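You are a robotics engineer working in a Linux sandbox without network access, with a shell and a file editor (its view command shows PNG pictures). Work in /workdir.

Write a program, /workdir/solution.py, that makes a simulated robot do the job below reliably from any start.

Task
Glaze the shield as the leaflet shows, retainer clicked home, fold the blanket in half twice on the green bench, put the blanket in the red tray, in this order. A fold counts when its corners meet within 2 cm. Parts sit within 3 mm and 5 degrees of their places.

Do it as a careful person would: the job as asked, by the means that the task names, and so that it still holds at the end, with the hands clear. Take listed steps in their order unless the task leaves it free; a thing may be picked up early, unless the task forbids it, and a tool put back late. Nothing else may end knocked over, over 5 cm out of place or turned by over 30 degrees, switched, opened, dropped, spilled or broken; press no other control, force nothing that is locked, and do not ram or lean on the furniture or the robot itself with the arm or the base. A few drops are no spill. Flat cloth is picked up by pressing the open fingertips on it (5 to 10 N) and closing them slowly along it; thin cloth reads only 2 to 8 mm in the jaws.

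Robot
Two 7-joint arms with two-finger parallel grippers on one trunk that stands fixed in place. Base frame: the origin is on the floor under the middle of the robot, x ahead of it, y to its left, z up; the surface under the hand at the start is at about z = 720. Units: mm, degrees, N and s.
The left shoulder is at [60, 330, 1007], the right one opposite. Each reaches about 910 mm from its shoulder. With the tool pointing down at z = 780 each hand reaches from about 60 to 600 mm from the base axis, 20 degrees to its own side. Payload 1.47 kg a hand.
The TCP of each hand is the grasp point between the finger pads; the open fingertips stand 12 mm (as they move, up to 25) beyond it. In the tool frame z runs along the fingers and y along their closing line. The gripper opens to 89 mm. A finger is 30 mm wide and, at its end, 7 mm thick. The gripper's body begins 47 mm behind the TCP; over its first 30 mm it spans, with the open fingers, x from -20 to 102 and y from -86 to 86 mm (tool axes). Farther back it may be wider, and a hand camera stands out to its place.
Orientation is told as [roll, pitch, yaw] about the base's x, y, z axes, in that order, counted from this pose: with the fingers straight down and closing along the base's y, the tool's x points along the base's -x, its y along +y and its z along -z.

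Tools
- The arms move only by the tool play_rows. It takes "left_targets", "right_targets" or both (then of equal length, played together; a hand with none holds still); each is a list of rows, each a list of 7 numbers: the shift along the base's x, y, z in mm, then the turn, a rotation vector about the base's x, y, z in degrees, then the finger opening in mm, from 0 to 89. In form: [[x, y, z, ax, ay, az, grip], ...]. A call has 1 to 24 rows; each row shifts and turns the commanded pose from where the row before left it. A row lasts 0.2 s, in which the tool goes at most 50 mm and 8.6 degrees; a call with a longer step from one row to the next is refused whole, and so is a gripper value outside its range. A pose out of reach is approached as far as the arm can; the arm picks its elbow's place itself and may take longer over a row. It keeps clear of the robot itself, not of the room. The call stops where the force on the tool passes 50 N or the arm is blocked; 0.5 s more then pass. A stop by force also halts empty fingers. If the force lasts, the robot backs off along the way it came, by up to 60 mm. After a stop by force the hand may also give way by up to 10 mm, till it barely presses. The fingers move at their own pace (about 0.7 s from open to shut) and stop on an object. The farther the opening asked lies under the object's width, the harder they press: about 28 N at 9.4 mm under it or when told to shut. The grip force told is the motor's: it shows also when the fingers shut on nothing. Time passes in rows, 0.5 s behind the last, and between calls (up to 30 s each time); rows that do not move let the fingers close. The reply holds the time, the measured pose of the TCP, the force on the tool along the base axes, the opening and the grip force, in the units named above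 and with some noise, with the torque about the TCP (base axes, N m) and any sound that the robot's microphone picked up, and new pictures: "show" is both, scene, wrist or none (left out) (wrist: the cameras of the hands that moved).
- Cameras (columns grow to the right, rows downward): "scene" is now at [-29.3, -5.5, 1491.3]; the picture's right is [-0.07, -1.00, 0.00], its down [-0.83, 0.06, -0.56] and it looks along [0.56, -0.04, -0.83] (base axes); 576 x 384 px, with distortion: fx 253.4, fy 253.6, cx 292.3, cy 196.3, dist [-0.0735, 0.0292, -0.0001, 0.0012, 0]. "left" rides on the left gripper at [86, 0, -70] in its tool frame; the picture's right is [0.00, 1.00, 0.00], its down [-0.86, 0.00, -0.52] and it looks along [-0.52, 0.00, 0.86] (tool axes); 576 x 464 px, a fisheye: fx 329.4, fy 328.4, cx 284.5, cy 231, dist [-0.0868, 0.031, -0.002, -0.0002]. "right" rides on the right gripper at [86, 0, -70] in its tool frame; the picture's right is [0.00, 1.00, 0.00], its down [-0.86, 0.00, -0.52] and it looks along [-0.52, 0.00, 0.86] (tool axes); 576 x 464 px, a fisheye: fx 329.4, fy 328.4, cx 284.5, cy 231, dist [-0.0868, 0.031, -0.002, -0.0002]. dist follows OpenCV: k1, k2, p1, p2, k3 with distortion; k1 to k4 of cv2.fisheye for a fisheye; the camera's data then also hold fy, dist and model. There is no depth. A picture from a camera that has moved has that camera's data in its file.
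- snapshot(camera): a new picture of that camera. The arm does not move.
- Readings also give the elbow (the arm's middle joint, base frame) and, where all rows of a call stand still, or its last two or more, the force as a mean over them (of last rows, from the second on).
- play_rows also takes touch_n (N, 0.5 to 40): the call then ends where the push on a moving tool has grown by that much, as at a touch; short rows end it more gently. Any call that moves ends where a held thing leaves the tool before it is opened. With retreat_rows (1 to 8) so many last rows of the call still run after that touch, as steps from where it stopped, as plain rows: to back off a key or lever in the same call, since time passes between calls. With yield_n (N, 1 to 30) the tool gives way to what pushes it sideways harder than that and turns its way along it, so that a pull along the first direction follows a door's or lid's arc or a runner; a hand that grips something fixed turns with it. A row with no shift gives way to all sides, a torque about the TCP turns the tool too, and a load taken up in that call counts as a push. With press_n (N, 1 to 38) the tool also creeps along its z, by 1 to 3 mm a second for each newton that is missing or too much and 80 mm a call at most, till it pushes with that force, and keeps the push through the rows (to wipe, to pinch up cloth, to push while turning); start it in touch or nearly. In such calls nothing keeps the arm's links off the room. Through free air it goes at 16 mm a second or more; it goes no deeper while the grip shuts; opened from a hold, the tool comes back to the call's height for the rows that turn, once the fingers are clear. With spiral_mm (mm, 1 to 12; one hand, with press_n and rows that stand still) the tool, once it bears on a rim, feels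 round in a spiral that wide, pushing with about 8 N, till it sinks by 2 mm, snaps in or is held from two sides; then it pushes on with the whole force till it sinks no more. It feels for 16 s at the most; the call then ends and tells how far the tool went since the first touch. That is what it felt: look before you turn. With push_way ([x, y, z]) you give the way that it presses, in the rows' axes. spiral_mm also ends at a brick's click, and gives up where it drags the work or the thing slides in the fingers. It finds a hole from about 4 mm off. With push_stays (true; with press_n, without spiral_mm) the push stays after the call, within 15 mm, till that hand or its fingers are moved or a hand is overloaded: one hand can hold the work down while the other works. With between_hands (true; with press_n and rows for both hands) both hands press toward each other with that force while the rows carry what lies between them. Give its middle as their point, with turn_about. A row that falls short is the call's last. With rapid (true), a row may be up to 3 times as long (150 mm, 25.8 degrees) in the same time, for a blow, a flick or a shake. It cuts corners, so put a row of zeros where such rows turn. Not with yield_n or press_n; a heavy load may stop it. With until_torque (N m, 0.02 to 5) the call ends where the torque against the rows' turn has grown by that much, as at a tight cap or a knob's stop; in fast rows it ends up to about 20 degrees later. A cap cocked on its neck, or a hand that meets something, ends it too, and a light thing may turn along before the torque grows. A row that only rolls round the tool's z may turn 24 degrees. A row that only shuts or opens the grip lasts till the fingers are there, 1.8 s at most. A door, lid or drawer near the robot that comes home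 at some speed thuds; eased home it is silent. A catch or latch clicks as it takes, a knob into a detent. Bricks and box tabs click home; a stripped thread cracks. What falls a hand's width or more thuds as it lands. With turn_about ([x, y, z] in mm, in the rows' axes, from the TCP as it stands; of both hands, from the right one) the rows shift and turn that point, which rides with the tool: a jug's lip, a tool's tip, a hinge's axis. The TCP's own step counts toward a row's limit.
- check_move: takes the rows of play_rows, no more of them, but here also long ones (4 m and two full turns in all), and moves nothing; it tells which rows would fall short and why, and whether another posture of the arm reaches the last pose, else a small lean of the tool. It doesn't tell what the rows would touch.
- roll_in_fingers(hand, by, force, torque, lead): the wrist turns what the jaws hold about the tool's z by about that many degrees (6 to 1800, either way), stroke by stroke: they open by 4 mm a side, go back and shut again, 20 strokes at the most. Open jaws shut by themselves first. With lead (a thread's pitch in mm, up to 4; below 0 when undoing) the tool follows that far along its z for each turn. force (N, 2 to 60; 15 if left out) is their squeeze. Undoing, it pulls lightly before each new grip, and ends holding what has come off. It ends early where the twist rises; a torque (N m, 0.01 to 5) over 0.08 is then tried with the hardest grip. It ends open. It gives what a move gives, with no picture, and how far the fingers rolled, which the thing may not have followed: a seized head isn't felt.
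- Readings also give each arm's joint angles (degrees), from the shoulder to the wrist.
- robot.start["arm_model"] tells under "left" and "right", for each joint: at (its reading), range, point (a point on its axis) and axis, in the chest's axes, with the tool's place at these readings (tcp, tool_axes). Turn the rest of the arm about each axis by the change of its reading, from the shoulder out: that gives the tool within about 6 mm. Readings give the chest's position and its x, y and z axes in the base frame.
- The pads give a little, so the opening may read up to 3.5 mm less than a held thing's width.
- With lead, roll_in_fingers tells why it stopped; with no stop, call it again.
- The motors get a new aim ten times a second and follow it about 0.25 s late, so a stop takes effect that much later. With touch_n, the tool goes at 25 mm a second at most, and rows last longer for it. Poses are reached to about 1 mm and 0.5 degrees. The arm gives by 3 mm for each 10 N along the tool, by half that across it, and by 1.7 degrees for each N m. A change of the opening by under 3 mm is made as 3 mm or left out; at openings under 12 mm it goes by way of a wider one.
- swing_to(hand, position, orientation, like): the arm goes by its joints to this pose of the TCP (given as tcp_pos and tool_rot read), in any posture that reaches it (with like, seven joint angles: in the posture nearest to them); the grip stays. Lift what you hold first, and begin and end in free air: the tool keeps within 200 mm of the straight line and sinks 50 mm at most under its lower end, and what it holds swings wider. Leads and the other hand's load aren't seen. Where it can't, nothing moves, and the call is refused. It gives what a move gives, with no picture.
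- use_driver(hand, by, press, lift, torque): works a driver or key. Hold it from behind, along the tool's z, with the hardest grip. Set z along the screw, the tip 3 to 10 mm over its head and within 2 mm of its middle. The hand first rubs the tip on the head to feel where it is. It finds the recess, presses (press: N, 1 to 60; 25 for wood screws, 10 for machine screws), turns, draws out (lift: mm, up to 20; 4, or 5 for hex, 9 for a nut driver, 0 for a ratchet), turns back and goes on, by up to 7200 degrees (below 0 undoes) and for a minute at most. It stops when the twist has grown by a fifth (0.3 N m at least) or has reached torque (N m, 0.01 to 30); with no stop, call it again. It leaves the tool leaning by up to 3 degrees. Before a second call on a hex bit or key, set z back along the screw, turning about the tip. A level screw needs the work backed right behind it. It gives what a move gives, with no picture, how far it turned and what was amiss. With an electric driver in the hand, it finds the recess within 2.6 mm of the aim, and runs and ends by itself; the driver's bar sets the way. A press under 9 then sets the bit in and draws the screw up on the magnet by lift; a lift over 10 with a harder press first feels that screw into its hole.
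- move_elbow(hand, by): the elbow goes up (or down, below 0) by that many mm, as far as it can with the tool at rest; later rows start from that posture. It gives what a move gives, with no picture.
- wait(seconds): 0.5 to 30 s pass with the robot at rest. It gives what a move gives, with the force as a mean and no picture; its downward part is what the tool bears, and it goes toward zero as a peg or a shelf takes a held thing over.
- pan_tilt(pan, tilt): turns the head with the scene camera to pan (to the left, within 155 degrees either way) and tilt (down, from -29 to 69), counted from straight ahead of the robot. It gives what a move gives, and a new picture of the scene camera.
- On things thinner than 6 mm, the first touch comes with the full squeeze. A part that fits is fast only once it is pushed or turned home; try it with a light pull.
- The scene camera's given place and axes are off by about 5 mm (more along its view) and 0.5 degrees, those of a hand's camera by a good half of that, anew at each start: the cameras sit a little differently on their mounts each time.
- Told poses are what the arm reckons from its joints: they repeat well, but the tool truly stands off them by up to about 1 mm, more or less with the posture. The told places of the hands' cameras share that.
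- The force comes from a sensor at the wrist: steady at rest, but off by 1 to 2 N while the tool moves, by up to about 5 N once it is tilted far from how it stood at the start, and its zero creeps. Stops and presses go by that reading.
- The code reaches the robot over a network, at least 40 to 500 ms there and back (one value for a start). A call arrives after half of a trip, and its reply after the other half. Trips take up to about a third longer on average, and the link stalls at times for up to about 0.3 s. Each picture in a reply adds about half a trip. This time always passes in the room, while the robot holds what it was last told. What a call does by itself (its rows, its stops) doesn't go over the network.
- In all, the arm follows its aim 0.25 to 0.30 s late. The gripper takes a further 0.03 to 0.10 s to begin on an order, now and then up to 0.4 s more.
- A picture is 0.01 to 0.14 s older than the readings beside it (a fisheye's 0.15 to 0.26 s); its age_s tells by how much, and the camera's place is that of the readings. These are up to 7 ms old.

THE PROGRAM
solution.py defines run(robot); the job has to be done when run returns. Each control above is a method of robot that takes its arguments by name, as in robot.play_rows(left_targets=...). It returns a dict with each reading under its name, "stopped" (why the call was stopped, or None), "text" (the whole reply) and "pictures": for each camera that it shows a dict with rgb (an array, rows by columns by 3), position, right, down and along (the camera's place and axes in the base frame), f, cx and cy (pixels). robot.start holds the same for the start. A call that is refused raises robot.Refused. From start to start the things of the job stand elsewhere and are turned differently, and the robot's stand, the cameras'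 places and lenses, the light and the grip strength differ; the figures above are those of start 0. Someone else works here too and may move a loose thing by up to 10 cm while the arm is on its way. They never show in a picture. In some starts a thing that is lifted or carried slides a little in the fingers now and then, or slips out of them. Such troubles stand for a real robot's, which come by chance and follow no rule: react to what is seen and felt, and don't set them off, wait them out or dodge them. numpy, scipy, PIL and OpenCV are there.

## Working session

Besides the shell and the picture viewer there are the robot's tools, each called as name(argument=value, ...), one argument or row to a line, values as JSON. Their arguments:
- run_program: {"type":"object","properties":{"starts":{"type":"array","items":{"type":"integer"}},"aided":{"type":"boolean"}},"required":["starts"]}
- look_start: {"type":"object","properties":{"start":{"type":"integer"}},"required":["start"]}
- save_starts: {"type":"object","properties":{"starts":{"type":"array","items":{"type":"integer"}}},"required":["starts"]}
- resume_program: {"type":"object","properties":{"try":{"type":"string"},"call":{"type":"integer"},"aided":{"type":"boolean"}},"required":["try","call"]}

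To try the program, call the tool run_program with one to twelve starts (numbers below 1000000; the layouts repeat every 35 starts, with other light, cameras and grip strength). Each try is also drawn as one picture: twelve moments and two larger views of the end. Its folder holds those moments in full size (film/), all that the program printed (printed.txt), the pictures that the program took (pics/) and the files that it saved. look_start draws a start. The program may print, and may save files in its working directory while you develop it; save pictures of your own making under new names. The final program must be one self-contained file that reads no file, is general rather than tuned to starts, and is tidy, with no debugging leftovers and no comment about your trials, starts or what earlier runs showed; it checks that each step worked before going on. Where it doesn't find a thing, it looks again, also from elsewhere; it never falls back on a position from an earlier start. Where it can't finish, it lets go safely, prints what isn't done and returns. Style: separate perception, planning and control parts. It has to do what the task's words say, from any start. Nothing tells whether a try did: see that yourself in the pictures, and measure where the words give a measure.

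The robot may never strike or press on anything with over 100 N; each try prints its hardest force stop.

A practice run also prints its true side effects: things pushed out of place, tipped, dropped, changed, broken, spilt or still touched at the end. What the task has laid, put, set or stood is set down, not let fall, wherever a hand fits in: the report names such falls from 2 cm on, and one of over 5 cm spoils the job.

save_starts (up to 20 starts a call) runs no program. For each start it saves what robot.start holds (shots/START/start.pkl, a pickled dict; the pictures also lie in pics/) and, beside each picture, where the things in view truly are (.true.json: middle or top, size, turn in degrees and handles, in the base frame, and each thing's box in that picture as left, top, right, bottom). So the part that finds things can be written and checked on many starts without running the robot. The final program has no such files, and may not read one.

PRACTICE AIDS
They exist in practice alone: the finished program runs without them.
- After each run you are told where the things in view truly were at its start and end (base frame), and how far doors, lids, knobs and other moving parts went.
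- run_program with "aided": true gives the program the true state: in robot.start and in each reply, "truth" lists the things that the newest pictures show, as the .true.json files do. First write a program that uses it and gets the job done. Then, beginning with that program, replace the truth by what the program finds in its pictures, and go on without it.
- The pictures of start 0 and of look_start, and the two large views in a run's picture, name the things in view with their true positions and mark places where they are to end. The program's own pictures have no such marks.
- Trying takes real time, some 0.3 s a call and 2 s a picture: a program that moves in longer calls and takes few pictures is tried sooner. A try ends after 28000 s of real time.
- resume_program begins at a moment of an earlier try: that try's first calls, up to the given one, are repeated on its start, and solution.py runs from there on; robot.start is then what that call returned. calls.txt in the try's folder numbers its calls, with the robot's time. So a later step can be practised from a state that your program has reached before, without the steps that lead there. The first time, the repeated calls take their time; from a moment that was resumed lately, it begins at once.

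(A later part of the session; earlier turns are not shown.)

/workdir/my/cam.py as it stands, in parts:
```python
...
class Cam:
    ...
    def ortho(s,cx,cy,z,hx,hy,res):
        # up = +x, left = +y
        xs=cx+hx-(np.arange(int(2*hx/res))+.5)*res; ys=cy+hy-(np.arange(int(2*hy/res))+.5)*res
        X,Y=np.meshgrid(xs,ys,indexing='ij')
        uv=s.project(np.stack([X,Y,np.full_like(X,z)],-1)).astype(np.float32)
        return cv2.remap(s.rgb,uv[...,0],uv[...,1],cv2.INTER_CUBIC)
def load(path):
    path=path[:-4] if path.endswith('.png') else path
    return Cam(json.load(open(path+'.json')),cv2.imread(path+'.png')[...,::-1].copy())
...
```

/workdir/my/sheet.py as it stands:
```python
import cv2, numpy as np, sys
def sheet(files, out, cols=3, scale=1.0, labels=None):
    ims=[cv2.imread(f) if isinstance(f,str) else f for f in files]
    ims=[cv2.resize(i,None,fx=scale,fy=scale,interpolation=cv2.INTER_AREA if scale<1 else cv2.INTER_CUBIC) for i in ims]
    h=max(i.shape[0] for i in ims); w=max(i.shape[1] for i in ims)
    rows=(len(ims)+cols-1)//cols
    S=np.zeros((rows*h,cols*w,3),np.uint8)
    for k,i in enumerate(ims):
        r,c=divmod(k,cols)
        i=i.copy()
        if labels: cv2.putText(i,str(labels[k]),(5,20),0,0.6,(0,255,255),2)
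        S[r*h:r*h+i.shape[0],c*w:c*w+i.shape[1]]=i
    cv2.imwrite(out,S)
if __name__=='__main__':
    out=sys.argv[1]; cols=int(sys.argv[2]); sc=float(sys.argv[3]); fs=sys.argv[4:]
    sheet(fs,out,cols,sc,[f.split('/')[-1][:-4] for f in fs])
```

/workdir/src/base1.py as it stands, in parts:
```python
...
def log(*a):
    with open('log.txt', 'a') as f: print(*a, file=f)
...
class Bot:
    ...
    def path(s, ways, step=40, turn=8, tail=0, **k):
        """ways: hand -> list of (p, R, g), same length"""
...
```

run_program(
  starts=[0,2,3,4,8,22,27],
  aided=true,
)

```text
start 0: the program ran to its end; ended at 48 s after 29 calls; force stops 0; side effects: none; picture: runs/006_start0/film.png
truly, at the start (base frame, mm): cover lens middle [377.0, 225.0, 733.0], turned -5.0 degrees; cover lens middle [385.0, 390.0, 733.0], turned 0.0 degrees; filter lens middle [394.0, 313.0, 733.0], turned -3.0 degrees; lens retainer middle [421.0, 121.0, 726.0], turned 42.0 degrees; blanket middle [597.0, -117.0, 742.0], its own corners [[621.0, -40.0, 721.0], [708.0, -153.0, 722.0], [467.0, -163.0, 721.0], [516.0, -3.0, 721.0]], 23% lying open; green bench top [645.0, -20.0, 720.0], turned -90.0 degrees; blanket tray top [560.0, -410.0, 724.0], turned -90.0 degrees; red tray middle [560.0, -410.0, 737.0], turned -90.0 degrees; hand shield middle [656.0, 315.0, 744.0], turned -90.0 degrees
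truly, at the end (base frame, mm): cover lens middle [377.0, 225.0, 733.0], turned -5.0 degrees; cover lens middle [385.0, 390.0, 733.0], turned 0.0 degrees; filter lens middle [394.0, 313.0, 733.0], turned -3.0 degrees; lens retainer middle [421.0, 121.0, 726.0], turned 42.0 degrees; blanket middle [597.0, -117.0, 742.0], its own corners [[621.0, -40.0, 721.0], [708.0, -153.0, 722.0], [467.0, -163.0, 721.0], [516.0, -3.0, 721.0]], 23% lying open; green bench top [645.0, -20.0, 720.0], turned -90.0 degrees; blanket tray top [560.0, -410.0, 724.0], turned -90.0 degrees; red tray middle [560.0, -410.0, 737.0], turned -90.0 degrees; hand shield middle [656.0, 315.0, 744.0], turned -90.0 degrees

start 2: the program crashed; ended at 24 s after 9 calls; force stops 0; side effects: spatter blanket is still touched; picture: runs/006_start2/film.png
truly, at the start (base frame, mm): cover lens middle [441.0, 328.0, 733.0], turned 0.0 degrees; cover lens middle [437.0, 484.0, 733.0], turned -4.0 degrees; filter lens middle [443.0, 403.0, 733.0], turned 4.0 degrees; lens retainer middle [491.0, 211.0, 726.0], turned 3.0 degrees; blanket middle [612.0, -17.0, 739.0], its own corners [[651.0, 53.0, 721.0], [747.0, -46.0, 721.0], [519.0, -109.0, 721.0], [543.0, 121.0, 722.0]], 33% lying open; green bench top [695.0, 80.0, 720.0], turned -90.0 degrees; blanket tray top [610.0, -310.0, 724.0], turned -90.0 degrees; hand shield middle [706.0, 415.0, 744.0], turned -90.0 degrees
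truly, at the end (base frame, mm): cover lens middle [441.0, 328.0, 733.0], turned 0.0 degrees; cover lens middle [437.0, 484.0, 733.0], turned -4.0 degrees; filter lens middle [443.0, 403.0, 733.0], turned 4.0 degrees; lens retainer middle [491.0, 211.0, 726.0], turned 3.0 degrees; blanket middle [491.0, -27.0, 1079.0], its own corners [[509.0, -30.0, 1011.0], [437.0, -11.0, 830.0], [466.0, -26.0, 952.0], [502.0, 9.0, 1299.0]], 13% lying open; green bench top [695.0, 80.0, 720.0], turned -90.0 degrees; blanket tray top [610.0, -310.0, 724.0], turned -90.0 degrees; red tray middle [610.0, -310.0, 737.0], turned -90.0 degrees
Traceback (most recent call last):
  File "solution.py", line 133, in run
    b.swing('right', [330, c[1] - 260, 1050], frame([0.35, 0.8, 0.5], [0, 0, 1])); b.tell('right'); b.cloth()
    ~~~~~~~^^^^^^^^^^^^^^^^^^^^^^^^^^^^^^^^^^^^^^^^^^^^^^^^^^^^^^^^^^^^^^^^^^^^^^
  File "solution.py", line 74, in swing
    s.last = s.r.swing_to(hand=h, position=[float(v) for v in p], orientation=[float(v) for v in to_rpy(R)], **k)
             ~~~~~~~~~~~~^^^^^^^^^^^^^^^^^^^^^^^^^^^^^^^^^^^^^^^^^^^^^^^^^^^^^^^^^^^^^^^^^^^^^^^^^^^^^^^^^^^^^^^^
Refused: it found no way there; nothing moved

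start 3: the program crashed; ended at 18 s after 9 calls; force stops 0; side effects: none; picture: runs/006_start3/film.png
truly, at the start (base frame, mm): cover lens middle [397.0, 322.0, 733.0], turned 0.0 degrees; cover lens middle [378.0, 491.0, 733.0], turned -3.0 degrees; filter lens middle [385.0, 405.0, 733.0], turned 0.0 degrees; lens retainer middle [469.0, 208.0, 726.0], turned -16.0 degrees; blanket middle [582.0, -11.0, 739.0], its own corners [[601.0, 52.0, 721.0], [700.0, -44.0, 724.0], [485.0, -77.0, 721.0], [461.0, 114.0, 721.0]], 32% lying open; green bench top [645.0, 80.0, 720.0], turned -90.0 degrees; blanket tray top [560.0, -310.0, 724.0], turned -90.0 degrees; hand shield middle [656.0, 415.0, 744.0], turned -90.0 degrees; red tray middle [560.0, -310.0, 737.0], turned -90.0 degrees
truly, at the end (base frame, mm): cover lens middle [397.0, 322.0, 733.0], turned 0.0 degrees; cover lens middle [378.0, 491.0, 733.0], turned -3.0 degrees; filter lens middle [385.0, 405.0, 733.0], turned 0.0 degrees; lens retainer middle [469.0, 208.0, 726.0], turned -16.0 degrees; blanket middle [581.0, -11.0, 739.0], its own corners [[601.0, 52.0, 721.0], [700.0, -44.0, 723.0], [485.0, -77.0, 721.0], [459.0, 124.0, 722.0]], 33% lying open; green bench top [645.0, 80.0, 720.0], turned -90.0 degrees; blanket tray top [560.0, -310.0, 724.0], turned -90.0 degrees; red tray middle [560.0, -310.0, 737.0], turned -90.0 degrees
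Traceback (most recent call last):
  File "solution.py", line 133, in run
    b.swing('right', [330, c[1] - 260, 1050], frame([0.35, 0.8, 0.5], [0, 0, 1])); b.tell('right'); b.cloth()
    ~~~~~~~^^^^^^^^^^^^^^^^^^^^^^^^^^^^^^^^^^^^^^^^^^^^^^^^^^^^^^^^^^^^^^^^^^^^^^
  File "solution.py", line 74, in swing
    s.last = s.r.swing_to(hand=h, position=[float(v) for v in p], orientation=[float(v) for v in to_rpy(R)], **k)
             ~~~~~~~~~~~~^^^^^^^^^^^^^^^^^^^^^^^^^^^^^^^^^^^^^^^^^^^^^^^^^^^^^^^^^^^^^^^^^^^^^^^^^^^^^^^^^^^^^^^^
Refused: it found no way there; nothing moved

start 4: the program crashed; ended at 25 s after 9 calls; force stops 0; side effects: spatter blanket is still touched; picture: runs/006_start4/film.png
truly, at the start (base frame, mm): cover lens middle [387.0, 315.0, 733.0], turned 0.0 degrees; cover lens middle [385.0, 490.0, 733.0], turned 0.0 degrees; filter lens middle [380.0, 410.0, 733.0], turned 6.0 degrees; lens retainer middle [453.0, 227.0, 726.0], turned -166.0 degrees; blanket middle [548.0, -16.0, 741.0], its own corners [[566.0, 42.0, 721.0], [659.0, -49.0, 726.0], [458.0, -101.0, 721.0], [420.0, 114.0, 722.0]], 33% lying open; green bench top [645.0, 80.0, 720.0], turned -90.0 degrees; blanket tray top [560.0, -310.0, 724.0], turned -90.0 degrees; red tray middle [560.0, -310.0, 737.0], turned -90.0 degrees; hand shield middle [656.0, 415.0, 744.0], turned -90.0 degrees
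truly, at the end (base frame, mm): cover lens middle [387.0, 315.0, 733.0], turned 0.0 degrees; cover lens middle [385.0, 490.0, 733.0], turned 0.0 degrees; filter lens middle [380.0, 410.0, 733.0], turned 6.0 degrees; lens retainer middle [453.0, 227.0, 726.0], turned -166.0 degrees; blanket middle [493.0, -19.0, 1076.0], its own corners [[488.0, -9.0, 995.0], [500.0, -60.0, 820.0], [515.0, -33.0, 988.0], [500.0, -10.0, 1300.0]], 14% lying open; green bench top [645.0, 80.0, 720.0], turned -90.0 degrees; blanket tray top [560.0, -310.0, 724.0], turned -90.0 degrees; red tray middle [560.0, -310.0, 737.0], turned -90.0 degrees
Traceback (most recent call last):
  File "solution.py", line 133, in run
    b.swing('right', [330, c[1] - 260, 1050], frame([0.35, 0.8, 0.5], [0, 0, 1])); b.tell('right'); b.cloth()
    ~~~~~~~^^^^^^^^^^^^^^^^^^^^^^^^^^^^^^^^^^^^^^^^^^^^^^^^^^^^^^^^^^^^^^^^^^^^^^
  File "solution.py", line 74, in swing
    s.last = s.r.swing_to(hand=h, position=[float(v) for v in p], orientation=[float(v) for v in to_rpy(R)], **k)
             ~~~~~~~~~~~~^^^^^^^^^^^^^^^^^^^^^^^^^^^^^^^^^^^^^^^^^^^^^^^^^^^^^^^^^^^^^^^^^^^^^^^^^^^^^^^^^^^^^^^^
Refused: it found no way there; nothing moved

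start 8: the program crashed; ended at 21 s after 9 calls; force stops 0; side effects: spatter blanket is still touched; picture: runs/006_start8/film.png
truly, at the start (base frame, mm): cover lens middle [485.0, 270.0, 733.0], turned 0.0 degrees; cover lens middle [488.0, 443.0, 733.0], turned 0.0 degrees; filter lens middle [488.0, 348.0, 733.0], turned 3.0 degrees; lens retainer middle [495.0, 165.0, 726.0], turned 4.0 degrees; blanket middle [649.0, -25.0, 738.0], its own corners [[675.0, 23.0, 721.0], [769.0, -68.0, 725.0], [571.0, -74.0, 721.0], [516.0, 112.0, 721.0]], 34% lying open; green bench top [745.0, 30.0, 720.0], turned -90.0 degrees; blanket tray top [660.0, -360.0, 724.0], turned -90.0 degrees; hand shield middle [756.0, 365.0, 744.0], turned -90.0 degrees
truly, at the end (base frame, mm): cover lens middle [485.0, 270.0, 733.0], turned 0.0 degrees; cover lens middle [488.0, 443.0, 733.0], turned 0.0 degrees; filter lens middle [488.0, 348.0, 733.0], turned 3.0 degrees; lens retainer middle [495.0, 165.0, 726.0], turned 4.0 degrees; blanket middle [497.0, -31.0, 1079.0], its own corners [[474.0, -24.0, 995.0], [527.0, -63.0, 822.0], [496.0, -38.0, 988.0], [496.0, -23.0, 1305.0]], 14% lying open; green bench top [745.0, 30.0, 720.0], turned -90.0 degrees; blanket tray top [660.0, -360.0, 724.0], turned -90.0 degrees; red tray middle [660.0, -360.0, 737.0], turned -90.0 degrees
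Traceback (most recent call last):
  File "solution.py", line 133, in run
    b.swing('right', [330, c[1] - 260, 1050], frame([0.35, 0.8, 0.5], [0, 0, 1])); b.tell('right'); b.cloth()
    ~~~~~~~^^^^^^^^^^^^^^^^^^^^^^^^^^^^^^^^^^^^^^^^^^^^^^^^^^^^^^^^^^^^^^^^^^^^^^
  File "solution.py", line 74, in swing
    s.last = s.r.swing_to(hand=h, position=[float(v) for v in p], orientation=[float(v) for v in to_rpy(R)], **k)
             ~~~~~~~~~~~~^^^^^^^^^^^^^^^^^^^^^^^^^^^^^^^^^^^^^^^^^^^^^^^^^^^^^^^^^^^^^^^^^^^^^^^^^^^^^^^^^^^^^^^^
Refused: it found no way there; nothing moved

start 22: the program crashed; ended at 18 s after 9 calls; force stops 0; side effects: none; picture: runs/006_start22/film.png
truly, at the start (base frame, mm): cover lens middle [424.0, 170.0, 733.0], turned 2.0 degrees; cover lens middle [433.0, 339.0, 733.0], turned 3.0 degrees; filter lens middle [438.0, 260.0, 733.0], turned -5.0 degrees; lens retainer middle [549.0, 54.0, 726.0], turned -11.0 degrees; blanket middle [599.0, -125.0, 738.0], its own corners [[625.0, -76.0, 721.0], [719.0, -167.0, 725.0], [521.0, -174.0, 721.0], [466.0, 12.0, 721.0]], 34% lying open; green bench top [695.0, -70.0, 720.0], turned -90.0 degrees; blanket tray top [610.0, -460.0, 724.0], turned -90.0 degrees; hand shield middle [706.0, 265.0, 744.0], turned -90.0 degrees
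truly, at the end (base frame, mm): cover lens middle [424.0, 170.0, 733.0], turned 2.0 degrees; cover lens middle [433.0, 339.0, 733.0], turned 3.0 degrees; filter lens middle [438.0, 260.0, 733.0], turned -5.0 degrees; lens retainer middle [549.0, 54.0, 726.0], turned -11.0 degrees; blanket middle [597.0, -124.0, 738.0], its own corners [[625.0, -76.0, 721.0], [719.0, -167.0, 725.0], [520.0, -173.0, 722.0], [464.0, 21.0, 722.0]], 34% lying open; green bench top [695.0, -70.0, 720.0], turned -90.0 degrees; blanket tray top [610.0, -460.0, 724.0], turned -90.0 degrees; red tray middle [610.0, -460.0, 737.0], turned -90.0 degrees
Traceback (most recent call last):
  File "solution.py", line 133, in run
    b.swing('right', [330, c[1] - 260, 1050], frame([0.35, 0.8, 0.5], [0, 0, 1])); b.tell('right'); b.cloth()
    ~~~~~~~^^^^^^^^^^^^^^^^^^^^^^^^^^^^^^^^^^^^^^^^^^^^^^^^^^^^^^^^^^^^^^^^^^^^^^
  File "solution.py", line 74, in swing
    s.last = s.r.swing_to(hand=h, position=[float(v) for v in p], orientation=[float(v) for v in to_rpy(R)], **k)
             ~~~~~~~~~~~~^^^^^^^^^^^^^^^^^^^^^^^^^^^^^^^^^^^^^^^^^^^^^^^^^^^^^^^^^^^^^^^^^^^^^^^^^^^^^^^^^^^^^^^^
Refused: it found no way there; nothing moved

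start 27: the program crashed; ended at 22 s after 9 calls; force stops 0; side effects: spatter blanket is still touched; picture: runs/006_start27/film.png
truly, at the start (base frame, mm): cover lens middle [391.0, 368.0, 733.0], turned 5.0 degrees; cover lens middle [387.0, 548.0, 733.0], turned -3.0 degrees; filter lens middle [384.0, 462.0, 733.0], turned -3.0 degrees; lens retainer middle [479.0, 263.0, 726.0], turned -155.0 degrees; blanket middle [549.0, 75.0, 738.0], its own corners [[575.0, 124.0, 721.0], [669.0, 33.0, 725.0], [471.0, 26.0, 721.0], [416.0, 212.0, 721.0]], 34% lying open; green bench top [645.0, 130.0, 720.0], turned -90.0 degrees; blanket tray top [560.0, -260.0, 724.0], turned -90.0 degrees; red tray middle [560.0, -260.0, 737.0], turned -90.0 degrees; leaflet middle [849.0, -156.0, 853.0], turned -98.0 degrees; hand shield middle [656.0, 465.0, 744.0], turned -90.0 degrees
truly, at the end (base frame, mm): cover lens middle [391.0, 368.0, 733.0], turned 5.0 degrees; cover lens middle [387.0, 548.0, 733.0], turned -3.0 degrees; filter lens middle [384.0, 462.0, 733.0], turned -3.0 degrees; lens retainer middle [479.0, 263.0, 726.0], turned -155.0 degrees; blanket middle [498.0, 69.0, 1079.0], its own corners [[501.0, 75.0, 996.0], [539.0, 42.0, 824.0], [498.0, 76.0, 991.0], [497.0, 77.0, 1305.0]], 15% lying open; green bench top [645.0, 130.0, 720.0], turned -90.0 degrees; blanket tray top [560.0, -260.0, 724.0], turned -90.0 degrees; red tray middle [560.0, -260.0, 737.0], turned -90.0 degrees
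Traceback (most recent call last):
  File "solution.py", line 133, in run
    b.swing('right', [330, c[1] - 260, 1050], frame([0.35, 0.8, 0.5], [0, 0, 1])); b.tell('right'); b.cloth()
    ~~~~~~~^^^^^^^^^^^^^^^^^^^^^^^^^^^^^^^^^^^^^^^^^^^^^^^^^^^^^^^^^^^^^^^^^^^^^^
  File "solution.py", line 74, in swing
    s.last = s.r.swing_to(hand=h, position=[float(v) for v in p], orientation=[float(v) for v in to_rpy(R)], **k)
             ~~~~~~~~~~~~^^^^^^^^^^^^^^^^^^^^^^^^^^^^^^^^^^^^^^^^^^^^^^^^^^^^^^^^^^^^^^^^^^^^^^^^^^^^^^^^^^^^^^^^
Refused: it found no way there; nothing moved
```

```bash
cd /workdir; cut -c1-220 runs/006_start0/log.txt | grep -v '^\(left_\|right_\|chest\|head\)'
```

```text
swing left t 4.8 p [399.9, 29.8, 850.4] r [-0.2, -0.2, -179.8] F [0.0, 0.1, 0.1] w 89.0 0.1 q [ 50   7  -8 130   1  44  41] stop None
time_s: 4.8
+135 left t 6.2 p [399.5, 30.7, 984.1] r [0.0, 0.1, -179.9] F [-0.2, 0.1, -0.6] w 89.0 0.0 q [ 49  -4  -7 118  -1  65  42] stop None
0 left t 7.3 p [399.9, 30.3, 984.7] r [0.0, 0.0, -179.9] F [-0.1, 0.1, -0.2] w 89.0 0.0 q [ 49  -4  -7 118   0  66  42] stop None
0 left t 8.5 p [399.9, 30.4, 984.7] r [0.0, 0.0, -179.9] F [-0.2, 0.1, -0.2] w 89.0 0.0 q [ 49  -4  -7 118   0  66  42] stop None
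-135 left t 10.0 p [400.0, 30.2, 849.9] r [0.0, 0.0, -155.9] F [-0.4, 0.3, 0.2] w 89.0 0.0 q [ 47   6  -6 130   1  43  65] stop None
0 left t 11.0 p [399.9, 30.1, 850.4] r [0.1, 0.1, -156.0] F [0.1, 0.2, 0.0] w 89.0 0.0 q [ 47   6  -6 130   1  43  65] stop None
back left t 12.9 p [399.9, 30.1, 850.4] r [0.1, 0.1, 180.0] F [-0.1, 0.1, 0.1] w 89.0 0.1 q [ 46   6  -4 130   1  43  41] stop None
+.3 left t 13.9 p [399.9, 30.2, 850.4] r [0.1, 0.1, -180.0] F [-0.1, 0.1, 0.1] w 89.0 0.0 q [ 46   6  -4 130   1  43  41] stop None
+.3 left t 15.0 p [400.8, 30.2, 850.2] r [0.1, 0.1, -179.5] F [-0.1, 0.1, 0.0] w 89.0 0.1 q [ 46   7  -4 130   1  43  41] stop None
+.3 left t 16.0 p [400.7, 30.2, 850.2] r [0.1, 0.1, -179.5] F [-0.2, 0.2, 0.1] w 89.0 0.1 q [ 46   7  -4 130   1  43  41] stop None
above left t 17.9 p [369.8, -0.1, 751.6] r [-0.1, -0.1, -179.9] F [-0.1, 0.1, 0.1] w 89.0 0.2 q [ 48  20  -1 132   1  28  46] stop None
STOP stopped in row 13 (left hand): the force on the tool changed by as much as was asked; the commanded pose now lies on the row's line, as far along as the tool got
touch 89 left t 21.2 p [370.9, -0.5, 732.0] r [-0.1, -0.1, -179.9] F [-0.1, 0.2, 0.1] w 89.0 0.1 q [ 48  23  -1 132   1  25  46] stop stopped in row 13 (left hand): the force on the tool changed by as much as was asked; 
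still left t 22.5 p [370.8, -0.5, 732.0] r [-0.1, -0.1, -179.8] F [-0.1, 0.1, 0.3] w 89.0 0.0 q [ 48  23  -1 132   1  25  46] stop None
above left t 23.9 p [369.2, 0.5, 751.4] r [-0.1, -0.1, -179.8] F [-0.1, 0.0, -0.1] w 70.1 0.0 q [ 48  20  -1 132   1  28  46] stop None
STOP stopped in row 10 (left hand): the force on the tool changed by as much as was asked; the commanded pose now lies on the row's line, as far along as the tool got
touch 70 left t 26.6 p [370.8, -0.3, 738.6] r [-0.1, -0.1, -179.8] F [-0.3, 0.6, 0.6] w 70.1 0.1 q [ 48  22  -1 132   1  26  46] stop stopped in row 10 (left hand): the force on the tool changed by as much as was asked; 
still left t 27.9 p [370.8, -0.3, 738.6] r [-0.1, 0.0, -179.8] F [-0.2, 0.3, 0.5] w 70.1 0.1 q [ 48  22  -1 132   1  26  46] stop None
above left t 29.3 p [369.2, 0.3, 751.3] r [-0.1, 0.0, 179.7] F [-0.1, 0.1, 0.0] w 49.9 0.1 q [ 48  20  -1 132   1  28  46] stop None
STOP stopped in row 7 (left hand): the force on the tool changed by as much as was asked; the commanded pose now lies on the row's line, as far along as the tool got
touch 50 left t 31.5 p [370.3, -0.1, 742.7] r [0.0, 0.0, 179.7] F [0.0, 0.1, 0.2] w 49.9 0.0 q [ 48  21  -1 132   1  27  46] stop stopped in row 7 (left hand): the force on the tool changed by as much as was asked; the c
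still left t 32.7 p [370.2, -0.1, 742.7] r [-0.1, 0.0, 179.7] F [0.1, -0.1, 0.3] w 49.9 0.1 q [ 48  21  -1 132   1  27  46] stop None
above left t 34.2 p [369.7, 1.0, 752.2] r [0.1, -0.1, 179.9] F [-0.1, 0.0, -0.3] w 30.1 0.0 q [ 48  20  -1 133   1  28  46] stop None
STOP stopped in row 6 (left hand): the force on the tool changed by as much as was asked; the commanded pose now lies on the row's line, as far along as the tool got
touch 30 left t 36.1 p [370.1, -0.6, 744.8] r [0.1, -0.1, 179.9] F [-0.2, 0.3, -0.2] w 30.1 0.0 q [ 48  21  -1 132   1  27  46] stop stopped in row 6 (left hand): the force on the tool changed by as much as was asked; th
still left t 37.4 p [369.9, -0.4, 744.8] r [0.1, -0.1, 179.9] F [-0.3, 0.1, 0.0] w 30.1 0.0 q [ 48  21  -1 132   1  27  46] stop None
above left t 38.8 p [369.4, 1.0, 751.5] r [0.1, -0.1, 179.9] F [0.1, 0.4, -0.1] w 14.7 0.1 q [ 48  20  -1 133   1  28  46] stop None
STOP stopped in row 6 (left hand): the force on the tool changed by as much as was asked; the commanded pose now lies on the row's line, as far along as the tool got
touch 15 left t 40.8 p [370.0, -0.0, 744.8] r [0.1, -0.1, 179.9] F [0.1, 0.1, 0.3] w 14.7 0.0 q [ 48  21  -1 132   1  27  46] stop stopped in row 6 (left hand): the force on the tool changed by as much as was asked; the 
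still left t 42.0 p [369.9, 0.2, 744.8] r [0.1, -0.1, 179.9] F [0.0, 0.0, 0.2] w 14.7 0.0 q [ 48  21  -1 132   1  27  46] stop None
above left t 43.5 p [369.6, 0.4, 752.4] r [0.1, 0.4, -179.6] F [0.0, 0.1, -0.1] w 0.0 22.4 q [ 48  19  -1 133   0  27  47] stop None
STOP stopped in row 6 (left hand): the force on the tool changed by as much as was asked; the commanded pose now lies on the row's line, as far along as the tool got
touch 0 left t 45.5 p [369.7, 0.2, 744.2] r [0.1, 0.4, -179.6] F [-0.3, 0.2, 0.4] w 0.0 22.6 q [ 48  21  -1 133   0  26  47] stop stopped in row 6 (left hand): the force on the tool changed by as much as was asked; the c
still left t 46.8 p [369.7, 0.3, 744.2] r [0.1, 0.4, -179.6] F [-0.3, 0.1, 0.3] w 0.0 22.7 q [ 48  21  -1 133   0  26  47] stop None
time_s: 46.8
left joints allow a turn about the tool's z of: [260.0, -170.0]
```

```bash
cd /workdir
for s in 2 3 4 22; do cut -c1-170 runs/006_start$s/log.txt | grep -v STOP; done; python3 -c "
import cv2,sys,glob
sys.path.insert(0,'my')
from sheet import sheet
fs=[]
for r in (2,3,4,8):
    f=sorted(glob.glob(f'runs/006_start{r}/pics/*.png'))
    fs+=f[3:7]
sheet(fs,'my/a.png',4,0.75,[f[-22:] for f in fs])
"
```

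```text
 cloth [[651, 53, 721], [747, -46, 721], [519, -109, 721], [543, 121, 722]] 0.33 790.0 wall 0
yaw 116.56505117707799 -63.43494882292201
 left t 7.0 p [555.7, 95.5, 850.4] r [0.3, 0.1, 116.6] F [0.0, 0.1, 0.1] w 88.8 0.0 q [ 24  22   2 108   0  50 -38] stop None
 left t 8.4 p [554.7, 96.5, 751.4] r [-0.2, -0.2, 116.6] F [-0.3, -0.1, -0.3] w 45.1 0.1 q [ 24  33   1 110  -2  37 -37] stop None
touch left t 9.8 p [556.5, 96.3, 745.3] r [-0.2, -0.1, 116.6] F [-0.2, 0.1, 0.5] w 45.1 0.1 q [ 24  34   2 110  -2  37 -37] stop stopped in row 4 (left hand): the force o
shut left t 17.8 p [556.8, 95.0, 746.1] r [-0.1, 0.0, 116.5] F [-1.3, 0.4, 8.3] w 3.6 3.4 q [ 24  34   2 109  -2  37 -37] stop None
 cloth [[651, 53, 721], [747, -46, 721], [518, -108, 722], [549, 121, 721]] 0.32 790.0 wall 134
up left t 19.4 p [554.5, 97.0, 846.5] r [0.1, -0.2, 116.5] F [-0.3, -0.1, -0.4] w 1.9 27.9 q [ 23  23   2 108  -1  50 -37] stop None
 cloth [[651, 53, 721], [747, -46, 721], [511, -99, 721], [545, 120, 821]] 0.32 829.0 wall 150
hang left t 23.8 p [479.3, 3.1, 1328.9] r [-24.4, 51.0, 104.7] F [-0.6, -0.1, -0.5] w 1.9 28.7 q [ 25 -19   8 104  17  42 -36] stop None
 cloth [[492, -19, 1013], [446, 11, 830], [460, -1, 953], [502, 9, 1299]] 0.12 1337.0 wall 177
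 cloth [[500, -20, 1012], [442, 3, 830], [461, -5, 952], [502, 9, 1299]] 0.12 1337.0 wall 180
 cloth [[601, 52, 721], [700, -44, 724], [485, -77, 721], [461, 114, 721]] 0.32 799.0 wall 0
yaw 134.0684434019225 -45.93155659807749
 left t 6.5 p [480.4, 93.7, 849.7] r [-0.2, 0.2, 134.1] F [0.2, 0.0, -0.4] w 88.8 0.1 q [ 25  11   4 124  -2  45 -15] stop None
 left t 8.0 p [480.5, 93.8, 752.4] r [0.2, -0.1, 134.1] F [0.6, -0.3, -0.4] w 45.2 0.0 q [ 25  24   4 126  -3  31 -14] stop None
touch left t 9.4 p [480.3, 94.2, 745.4] r [0.2, 0.0, 134.1] F [0.3, -0.4, 1.1] w 45.2 0.1 q [ 25  25   4 126  -3  30 -14] stop stopped in row 4 (left hand): the force on 
shut left t 12.0 p [481.7, 93.0, 746.3] r [-0.2, 0.0, 134.1] F [-0.5, 0.4, 7.1] w 0.0 17.0 q [ 26  25   4 126  -4  30 -14] stop None
 cloth [[601, 52, 721], [700, -44, 723], [485, -77, 721], [466, 124, 723]] 0.32 799.0 wall 52
up left t 13.5 p [479.1, 95.0, 845.3] r [0.1, 0.0, 134.1] F [0.0, -0.3, -0.1] w 0.0 18.1 q [ 24  12   5 124  -1  44 -16] stop None
 cloth [[601, 52, 721], [700, -44, 723], [485, -77, 721], [459, 124, 722]] 0.33 799.0 wall 65
hang left t 18.1 p [481.0, 9.6, 1330.1] r [-1.7, 55.1, 133.2] F [0.0, 0.2, -0.2] w 0.0 17.9 q [ 26 -20   6 104  17  42 -19] stop None
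 cloth [[601, 52, 721], [700, -44, 723], [485, -77, 721], [459, 124, 722]] 0.33 799.0 wall 72
 cloth [[601, 52, 721], [700, -44, 723], [485, -77, 721], [459, 124, 722]] 0.33 799.0 wall 75
 cloth [[566, 42, 721], [659, -49, 726], [458, -101, 721], [420, 114, 722]] 0.33 801.0 wall 0
yaw 44.55585556688808 -45.44414443311192
 left t 8.5 p [442.4, 90.9, 849.7] r [0.1, 0.1, 44.5] F [-0.1, -0.4, 0.2] w 88.9 0.0 q [  26    6    6  130   -1   44 -103] stop None
 left t 9.9 p [442.3, 91.8, 751.8] r [-0.1, 0.0, 44.5] F [-0.4, -0.3, 0.2] w 44.6 0.1 q [  26   19    5  133   -4   28 -101] stop None
touch left t 11.3 p [442.4, 91.4, 744.8] r [0.0, 0.1, 44.6] F [-0.3, -0.2, 1.0] w 45.4 0.4 q [  28   21    3  133   -2   27 -102] stop stopped in row 4 (left hand): the f
shut left t 19.1 p [443.8, 90.3, 745.9] r [-0.4, 0.1, 44.6] F [-1.1, 0.0, 7.6] w 3.2 4.6 q [  28   20    4  133   -2   26 -102] stop None
 cloth [[566, 44, 721], [657, -49, 723], [458, -101, 721], [436, 96, 720]] 0.33 801.0 wall 134
up left t 20.7 p [441.6, 91.5, 847.5] r [-0.1, 0.0, 44.6] F [0.0, -0.5, 0.2] w 3.2 4.3 q [  27    6    5  131   -1   43 -103] stop None
 cloth [[564, 51, 721], [653, -50, 721], [442, -100, 721], [438, 97, 811]] 0.32 841.0 wall 148
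hang left t 25.2 p [480.1, 5.1, 1329.1] r [-54.8, -0.3, 44.7] F [-0.5, 0.4, -0.8] w 3.2 4.8 q [  31  -19    4  104   14   42 -107] stop None
 cloth [[478, -10, 996], [490, -66, 821], [511, -28, 987], [500, -10, 1300]] 0.14 1325.0 wall 172
 cloth [[481, -10, 995], [491, -63, 820], [513, -31, 987], [500, -10, 1300]] 0.14 1325.0 wall 175
 cloth [[625, -76, 721], [719, -167, 725], [521, -174, 721], [466, 12, 721]] 0.34 784.0 wall 0
yaw 134.1512357284464 -45.84876427155359
 left t 5.7 p [485.4, -8.3, 849.6] r [0.1, -0.1, 134.2] F [0.0, 0.2, 0.1] w 88.7 0.1 q [ 35  22   4 109  -2  50  -6] stop None
 left t 7.1 p [485.4, -7.9, 752.2] r [0.1, 0.1, 134.2] F [0.0, 0.1, 0.1] w 45.2 0.0 q [ 35  32   4 111  -3  37  -5] stop None
touch left t 8.5 p [485.9, -8.3, 745.3] r [0.1, 0.2, 134.2] F [0.2, -0.2, 1.2] w 45.2 0.5 q [ 35  33   4 111  -3  36  -5] stop stopped in row 4 (left hand): the force on 
shut left t 11.9 p [486.3, -9.3, 746.0] r [-0.1, 0.2, 134.0] F [-1.3, -0.5, 7.8] w 0.0 17.4 q [ 35  33   4 111  -3  36  -5] stop None
 cloth [[625, -76, 721], [719, -167, 725], [519, -173, 721], [469, 20, 722]] 0.33 783.0 wall 62
up left t 13.3 p [483.9, -5.8, 844.8] r [0.0, 0.0, 134.1] F [0.0, 0.2, -0.4] w 0.0 17.3 q [ 34  22   5 110  -2  49  -6] stop None
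 cloth [[625, -76, 721], [719, -167, 725], [520, -173, 722], [464, 21, 722]] 0.34 784.0 wall 77
hang left t 17.8 p [480.5, -106.0, 1329.7] r [-1.3, 54.8, 133.5] F [0.7, -1.1, -0.9] w 0.0 18.0 q [34 -5 11 90  0 40  0] stop None
 cloth [[625, -76, 721], [719, -167, 725], [520, -173, 722], [464, 21, 722]] 0.34 784.0 wall 84
 cloth [[625, -76, 721], [719, -167, 725], [520, -173, 722], [464, 21, 722]] 0.34 784.0 wall 86
```

View /workdir/my/a.png

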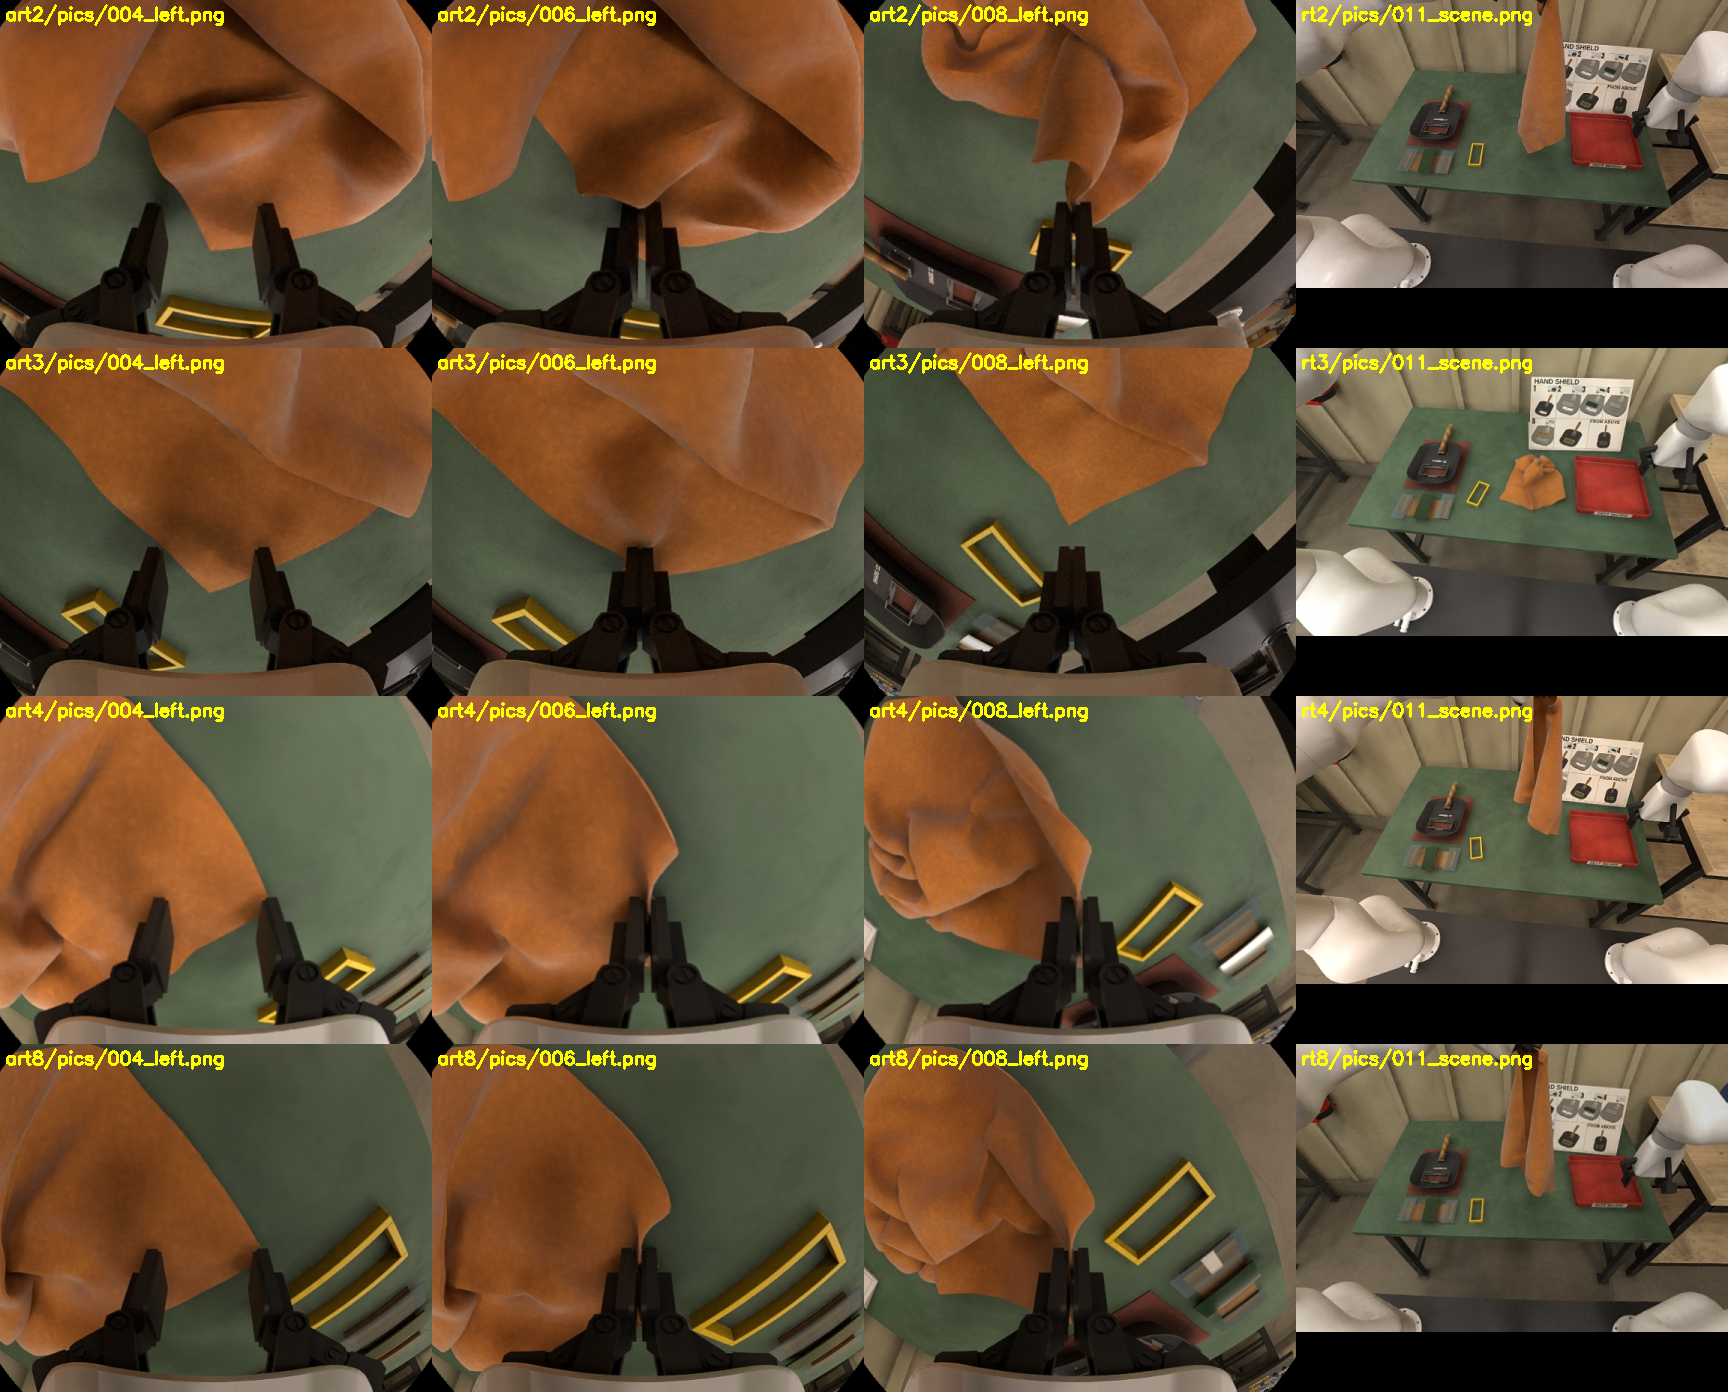

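```bash
cd /workdir
which gcc g++ cc; python3 - <<'E'
import sys; sys.path.insert(0,'/workdir/my')
from cam import *; from sheet import sheet
import pickle
np.set_printoptions(precision=2,suppress=True,linewidth=200)
for k in range(0,35,2):
  for cn in ('scene','right','left'):
    c=load(f'/workdir/shots/{k}/pics/000_{cn}')
    T={o['name']:o for cc in ('scene','left','right') for o in json.load(open(f'/workdir/shots/{k}/pics/000_{cc}.true.json'))['things']}
    tr=T['blanket tray']['top']; S=np.array([tr[0]+96,tr[1]+725])
    def col(x,y,z,r=6):
        im=c.ortho(x,y,z,r,r,2).reshape(-1,3).astype(float); m=np.median(im,0)+1
        return '%5.2f %5.2f %3d'%(np.log(m[0]/m[1]),np.log(m[1]/m[2]),m.max())
    b=T['blanket']['centre']
    if cn!='right' and k%6: continue
    print('%2d %5s'%(k,cn),'bench',col(S[0]-250,S[1]-500,720,10),'| cloth',col(b[0]-30,b[1],750,25),'| tray',col(tr[0],tr[1]+60,724,20),'| mat',col(S[0]-168,S[1]-105,723,3),'| wood',col(S[0]-271,S[1]-52,724,4))
E
```

```text
 0 scene bench -0.18  0.34  79 | cloth  0.53  0.76 153 | tray  1.11  0.37 128 | mat  0.53  0.22  93 | wood  0.33  0.54 113
 0 right bench -0.16  0.27  88 | cloth  0.51  0.65 160 | tray  1.13  0.31 139 | mat  0.53  0.20 114 | wood  0.26  0.38 140
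 0  left bench -0.19  0.31  94 | cloth  0.46  0.58 183 | tray  1.13  0.31 151 | mat  0.55  0.21 121 | wood  0.29  0.48 159
 2 right bench -0.11  0.34  66 | cloth  0.56  0.75 123 | tray  1.17  0.28 119 | mat  0.53  0.23  83 | wood  0.16  0.21  76
 4 right bench -0.13  0.31  90 | cloth  0.53  0.72 146 | tray  1.15  0.32 152 | mat  0.54  0.24 111 | wood  0.32  0.46 124
 6 scene bench -0.10  0.41  75 | cloth  0.57  0.88 158 | tray  1.19  0.42 144 | mat  0.50  0.34 102 | wood  0.35  0.59 144
 6 right bench -0.11  0.33  90 | cloth  0.55  0.79 161 | tray  1.18  0.34 147 | mat  0.57  0.28 117 | wood  0.33  0.49 135
 6  left bench -0.17  0.34  78 | cloth  0.49  0.71 164 | tray  0.00  0.00   1 | mat  0.53  0.23 116 | wood  0.30  0.50 141
 8 right bench -0.12  0.33 110 | cloth  0.57  0.70 157 | tray  0.90  0.34 135 | mat  0.52  0.25 135 | wood  0.36  0.50 116
10 right bench  0.31  0.41 114 | cloth  0.48  0.63 142 | tray  1.16  0.32 163 | mat  0.55  0.29  97 | wood  0.32  0.49 125
12 scene bench -0.14  0.34  74 | cloth  0.53  0.60 132 | tray  1.15  0.35 149 | mat  0.56  0.27 105 | wood  0.33  0.53 144
12 right bench -0.07  0.34  84 | cloth  0.56  0.58 147 | tray  1.15  0.34 164 | mat  0.55  0.29 125 | wood  0.31  0.51 187
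12  left bench  0.00  0.00   1 | cloth  0.55  0.73  94 | tray  0.00  0.00   1 | mat  0.56  0.24 115 | wood  0.30  0.46 146
14 right bench -0.16  0.28 103 | cloth  0.46  0.63 169 | tray  1.11  0.31 158 | mat  0.51  0.24 127 | wood  0.26  0.45 173
16 right bench  0.59  0.81 149 | cloth  0.58  0.75 152 | tray  1.17  0.35 152 | mat  0.60  0.26 118 | wood  0.36  0.48 150
18 scene bench  0.12  0.44  79 | cloth  0.53  0.71 127 | tray  1.13  0.30 130 | mat  0.50  0.23  81 | wood  0.34  0.55 108
18 right bench  0.13  0.49  85 | cloth  0.55  0.79 126 | tray  1.14  0.35 128 | mat  0.59  0.29  85 | wood  0.35  0.52 105
18  left bench  0.50  0.66 181 | cloth  0.58  0.78 136 | tray  0.00  0.00   1 | mat  0.54  0.24 106 | wood  0.36  0.53 126
20 right bench -0.13  0.26 121 | cloth  0.50  0.67 178 | tray  1.14  0.28 193 | mat  0.52  0.20 128 | wood  0.30  0.37 160
22 right bench -0.17  0.31 102 | cloth  0.49  0.67 156 | tray  1.08  0.30 166 | mat  0.51  0.22 110 | wood  0.29  0.47 138
24 scene bench -0.15  0.33  78 | cloth  0.53  0.74 156 | tray  1.10  0.33 138 | mat  0.54  0.26  91 | wood  0.34  0.53 117
24 right bench -0.07  0.35  91 | cloth  0.58  0.75 182 | tray  1.21  0.35 158 | mat  0.58  0.29 113 | wood  0.13  0.13 222
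24  left bench  0.00  0.00   1 | cloth  0.54  0.77 193 | tray  0.00  0.00   1 | mat  0.61  0.29 133 | wood  0.36  0.51 156
26 right bench -0.04  0.33  79 | cloth  0.62  0.66 154 | tray  1.19  0.35 167 | mat  0.63  0.26 105 | wood  0.38  0.50 145
28 right bench -0.10  0.31  82 | cloth  0.53  0.74 172 | tray  1.16  0.32 150 | mat  0.59  0.24 117 | wood  0.00  0.00   1
30 scene bench -0.14  0.32  76 | cloth  0.56  0.80 159 | tray  1.14  0.30 144 | mat  0.61  0.27  77 | wood  0.35  0.54 109
30 right bench -0.13  0.28  83 | cloth  0.55  0.77 158 | tray  1.14  0.28 153 | mat  0.57  0.27  90 | wood  0.25  0.35 129
30  left bench -0.14  0.30  93 | cloth  0.51  0.65 210 | tray  0.00  0.00   1 | mat  0.57  0.23 104 | wood  0.35  0.47 157
32 right bench -0.12  0.31  95 | cloth  0.52  0.63 186 | tray  1.13  0.29 174 | mat  0.56  0.23 129 | wood  0.33  0.45 147
34 right bench -0.16  0.27  81 | cloth  0.47  0.68 145 | tray  1.15  0.28 142 | mat  0.53  0.21 117 | wood  0.16  0.20 159which: no gcc in (/usr/local/sbin:/usr/local/bin:/usr/sbin:/usr/bin:/sbin:/bin)
which: no g++ in (/usr/local/sbin:/usr/local/bin:/usr/sbin:/usr/bin:/sbin:/bin)
which: no cc in (/usr/local/sbin:/usr/local/bin:/usr/sbin:/usr/bin:/sbin:/bin)
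```

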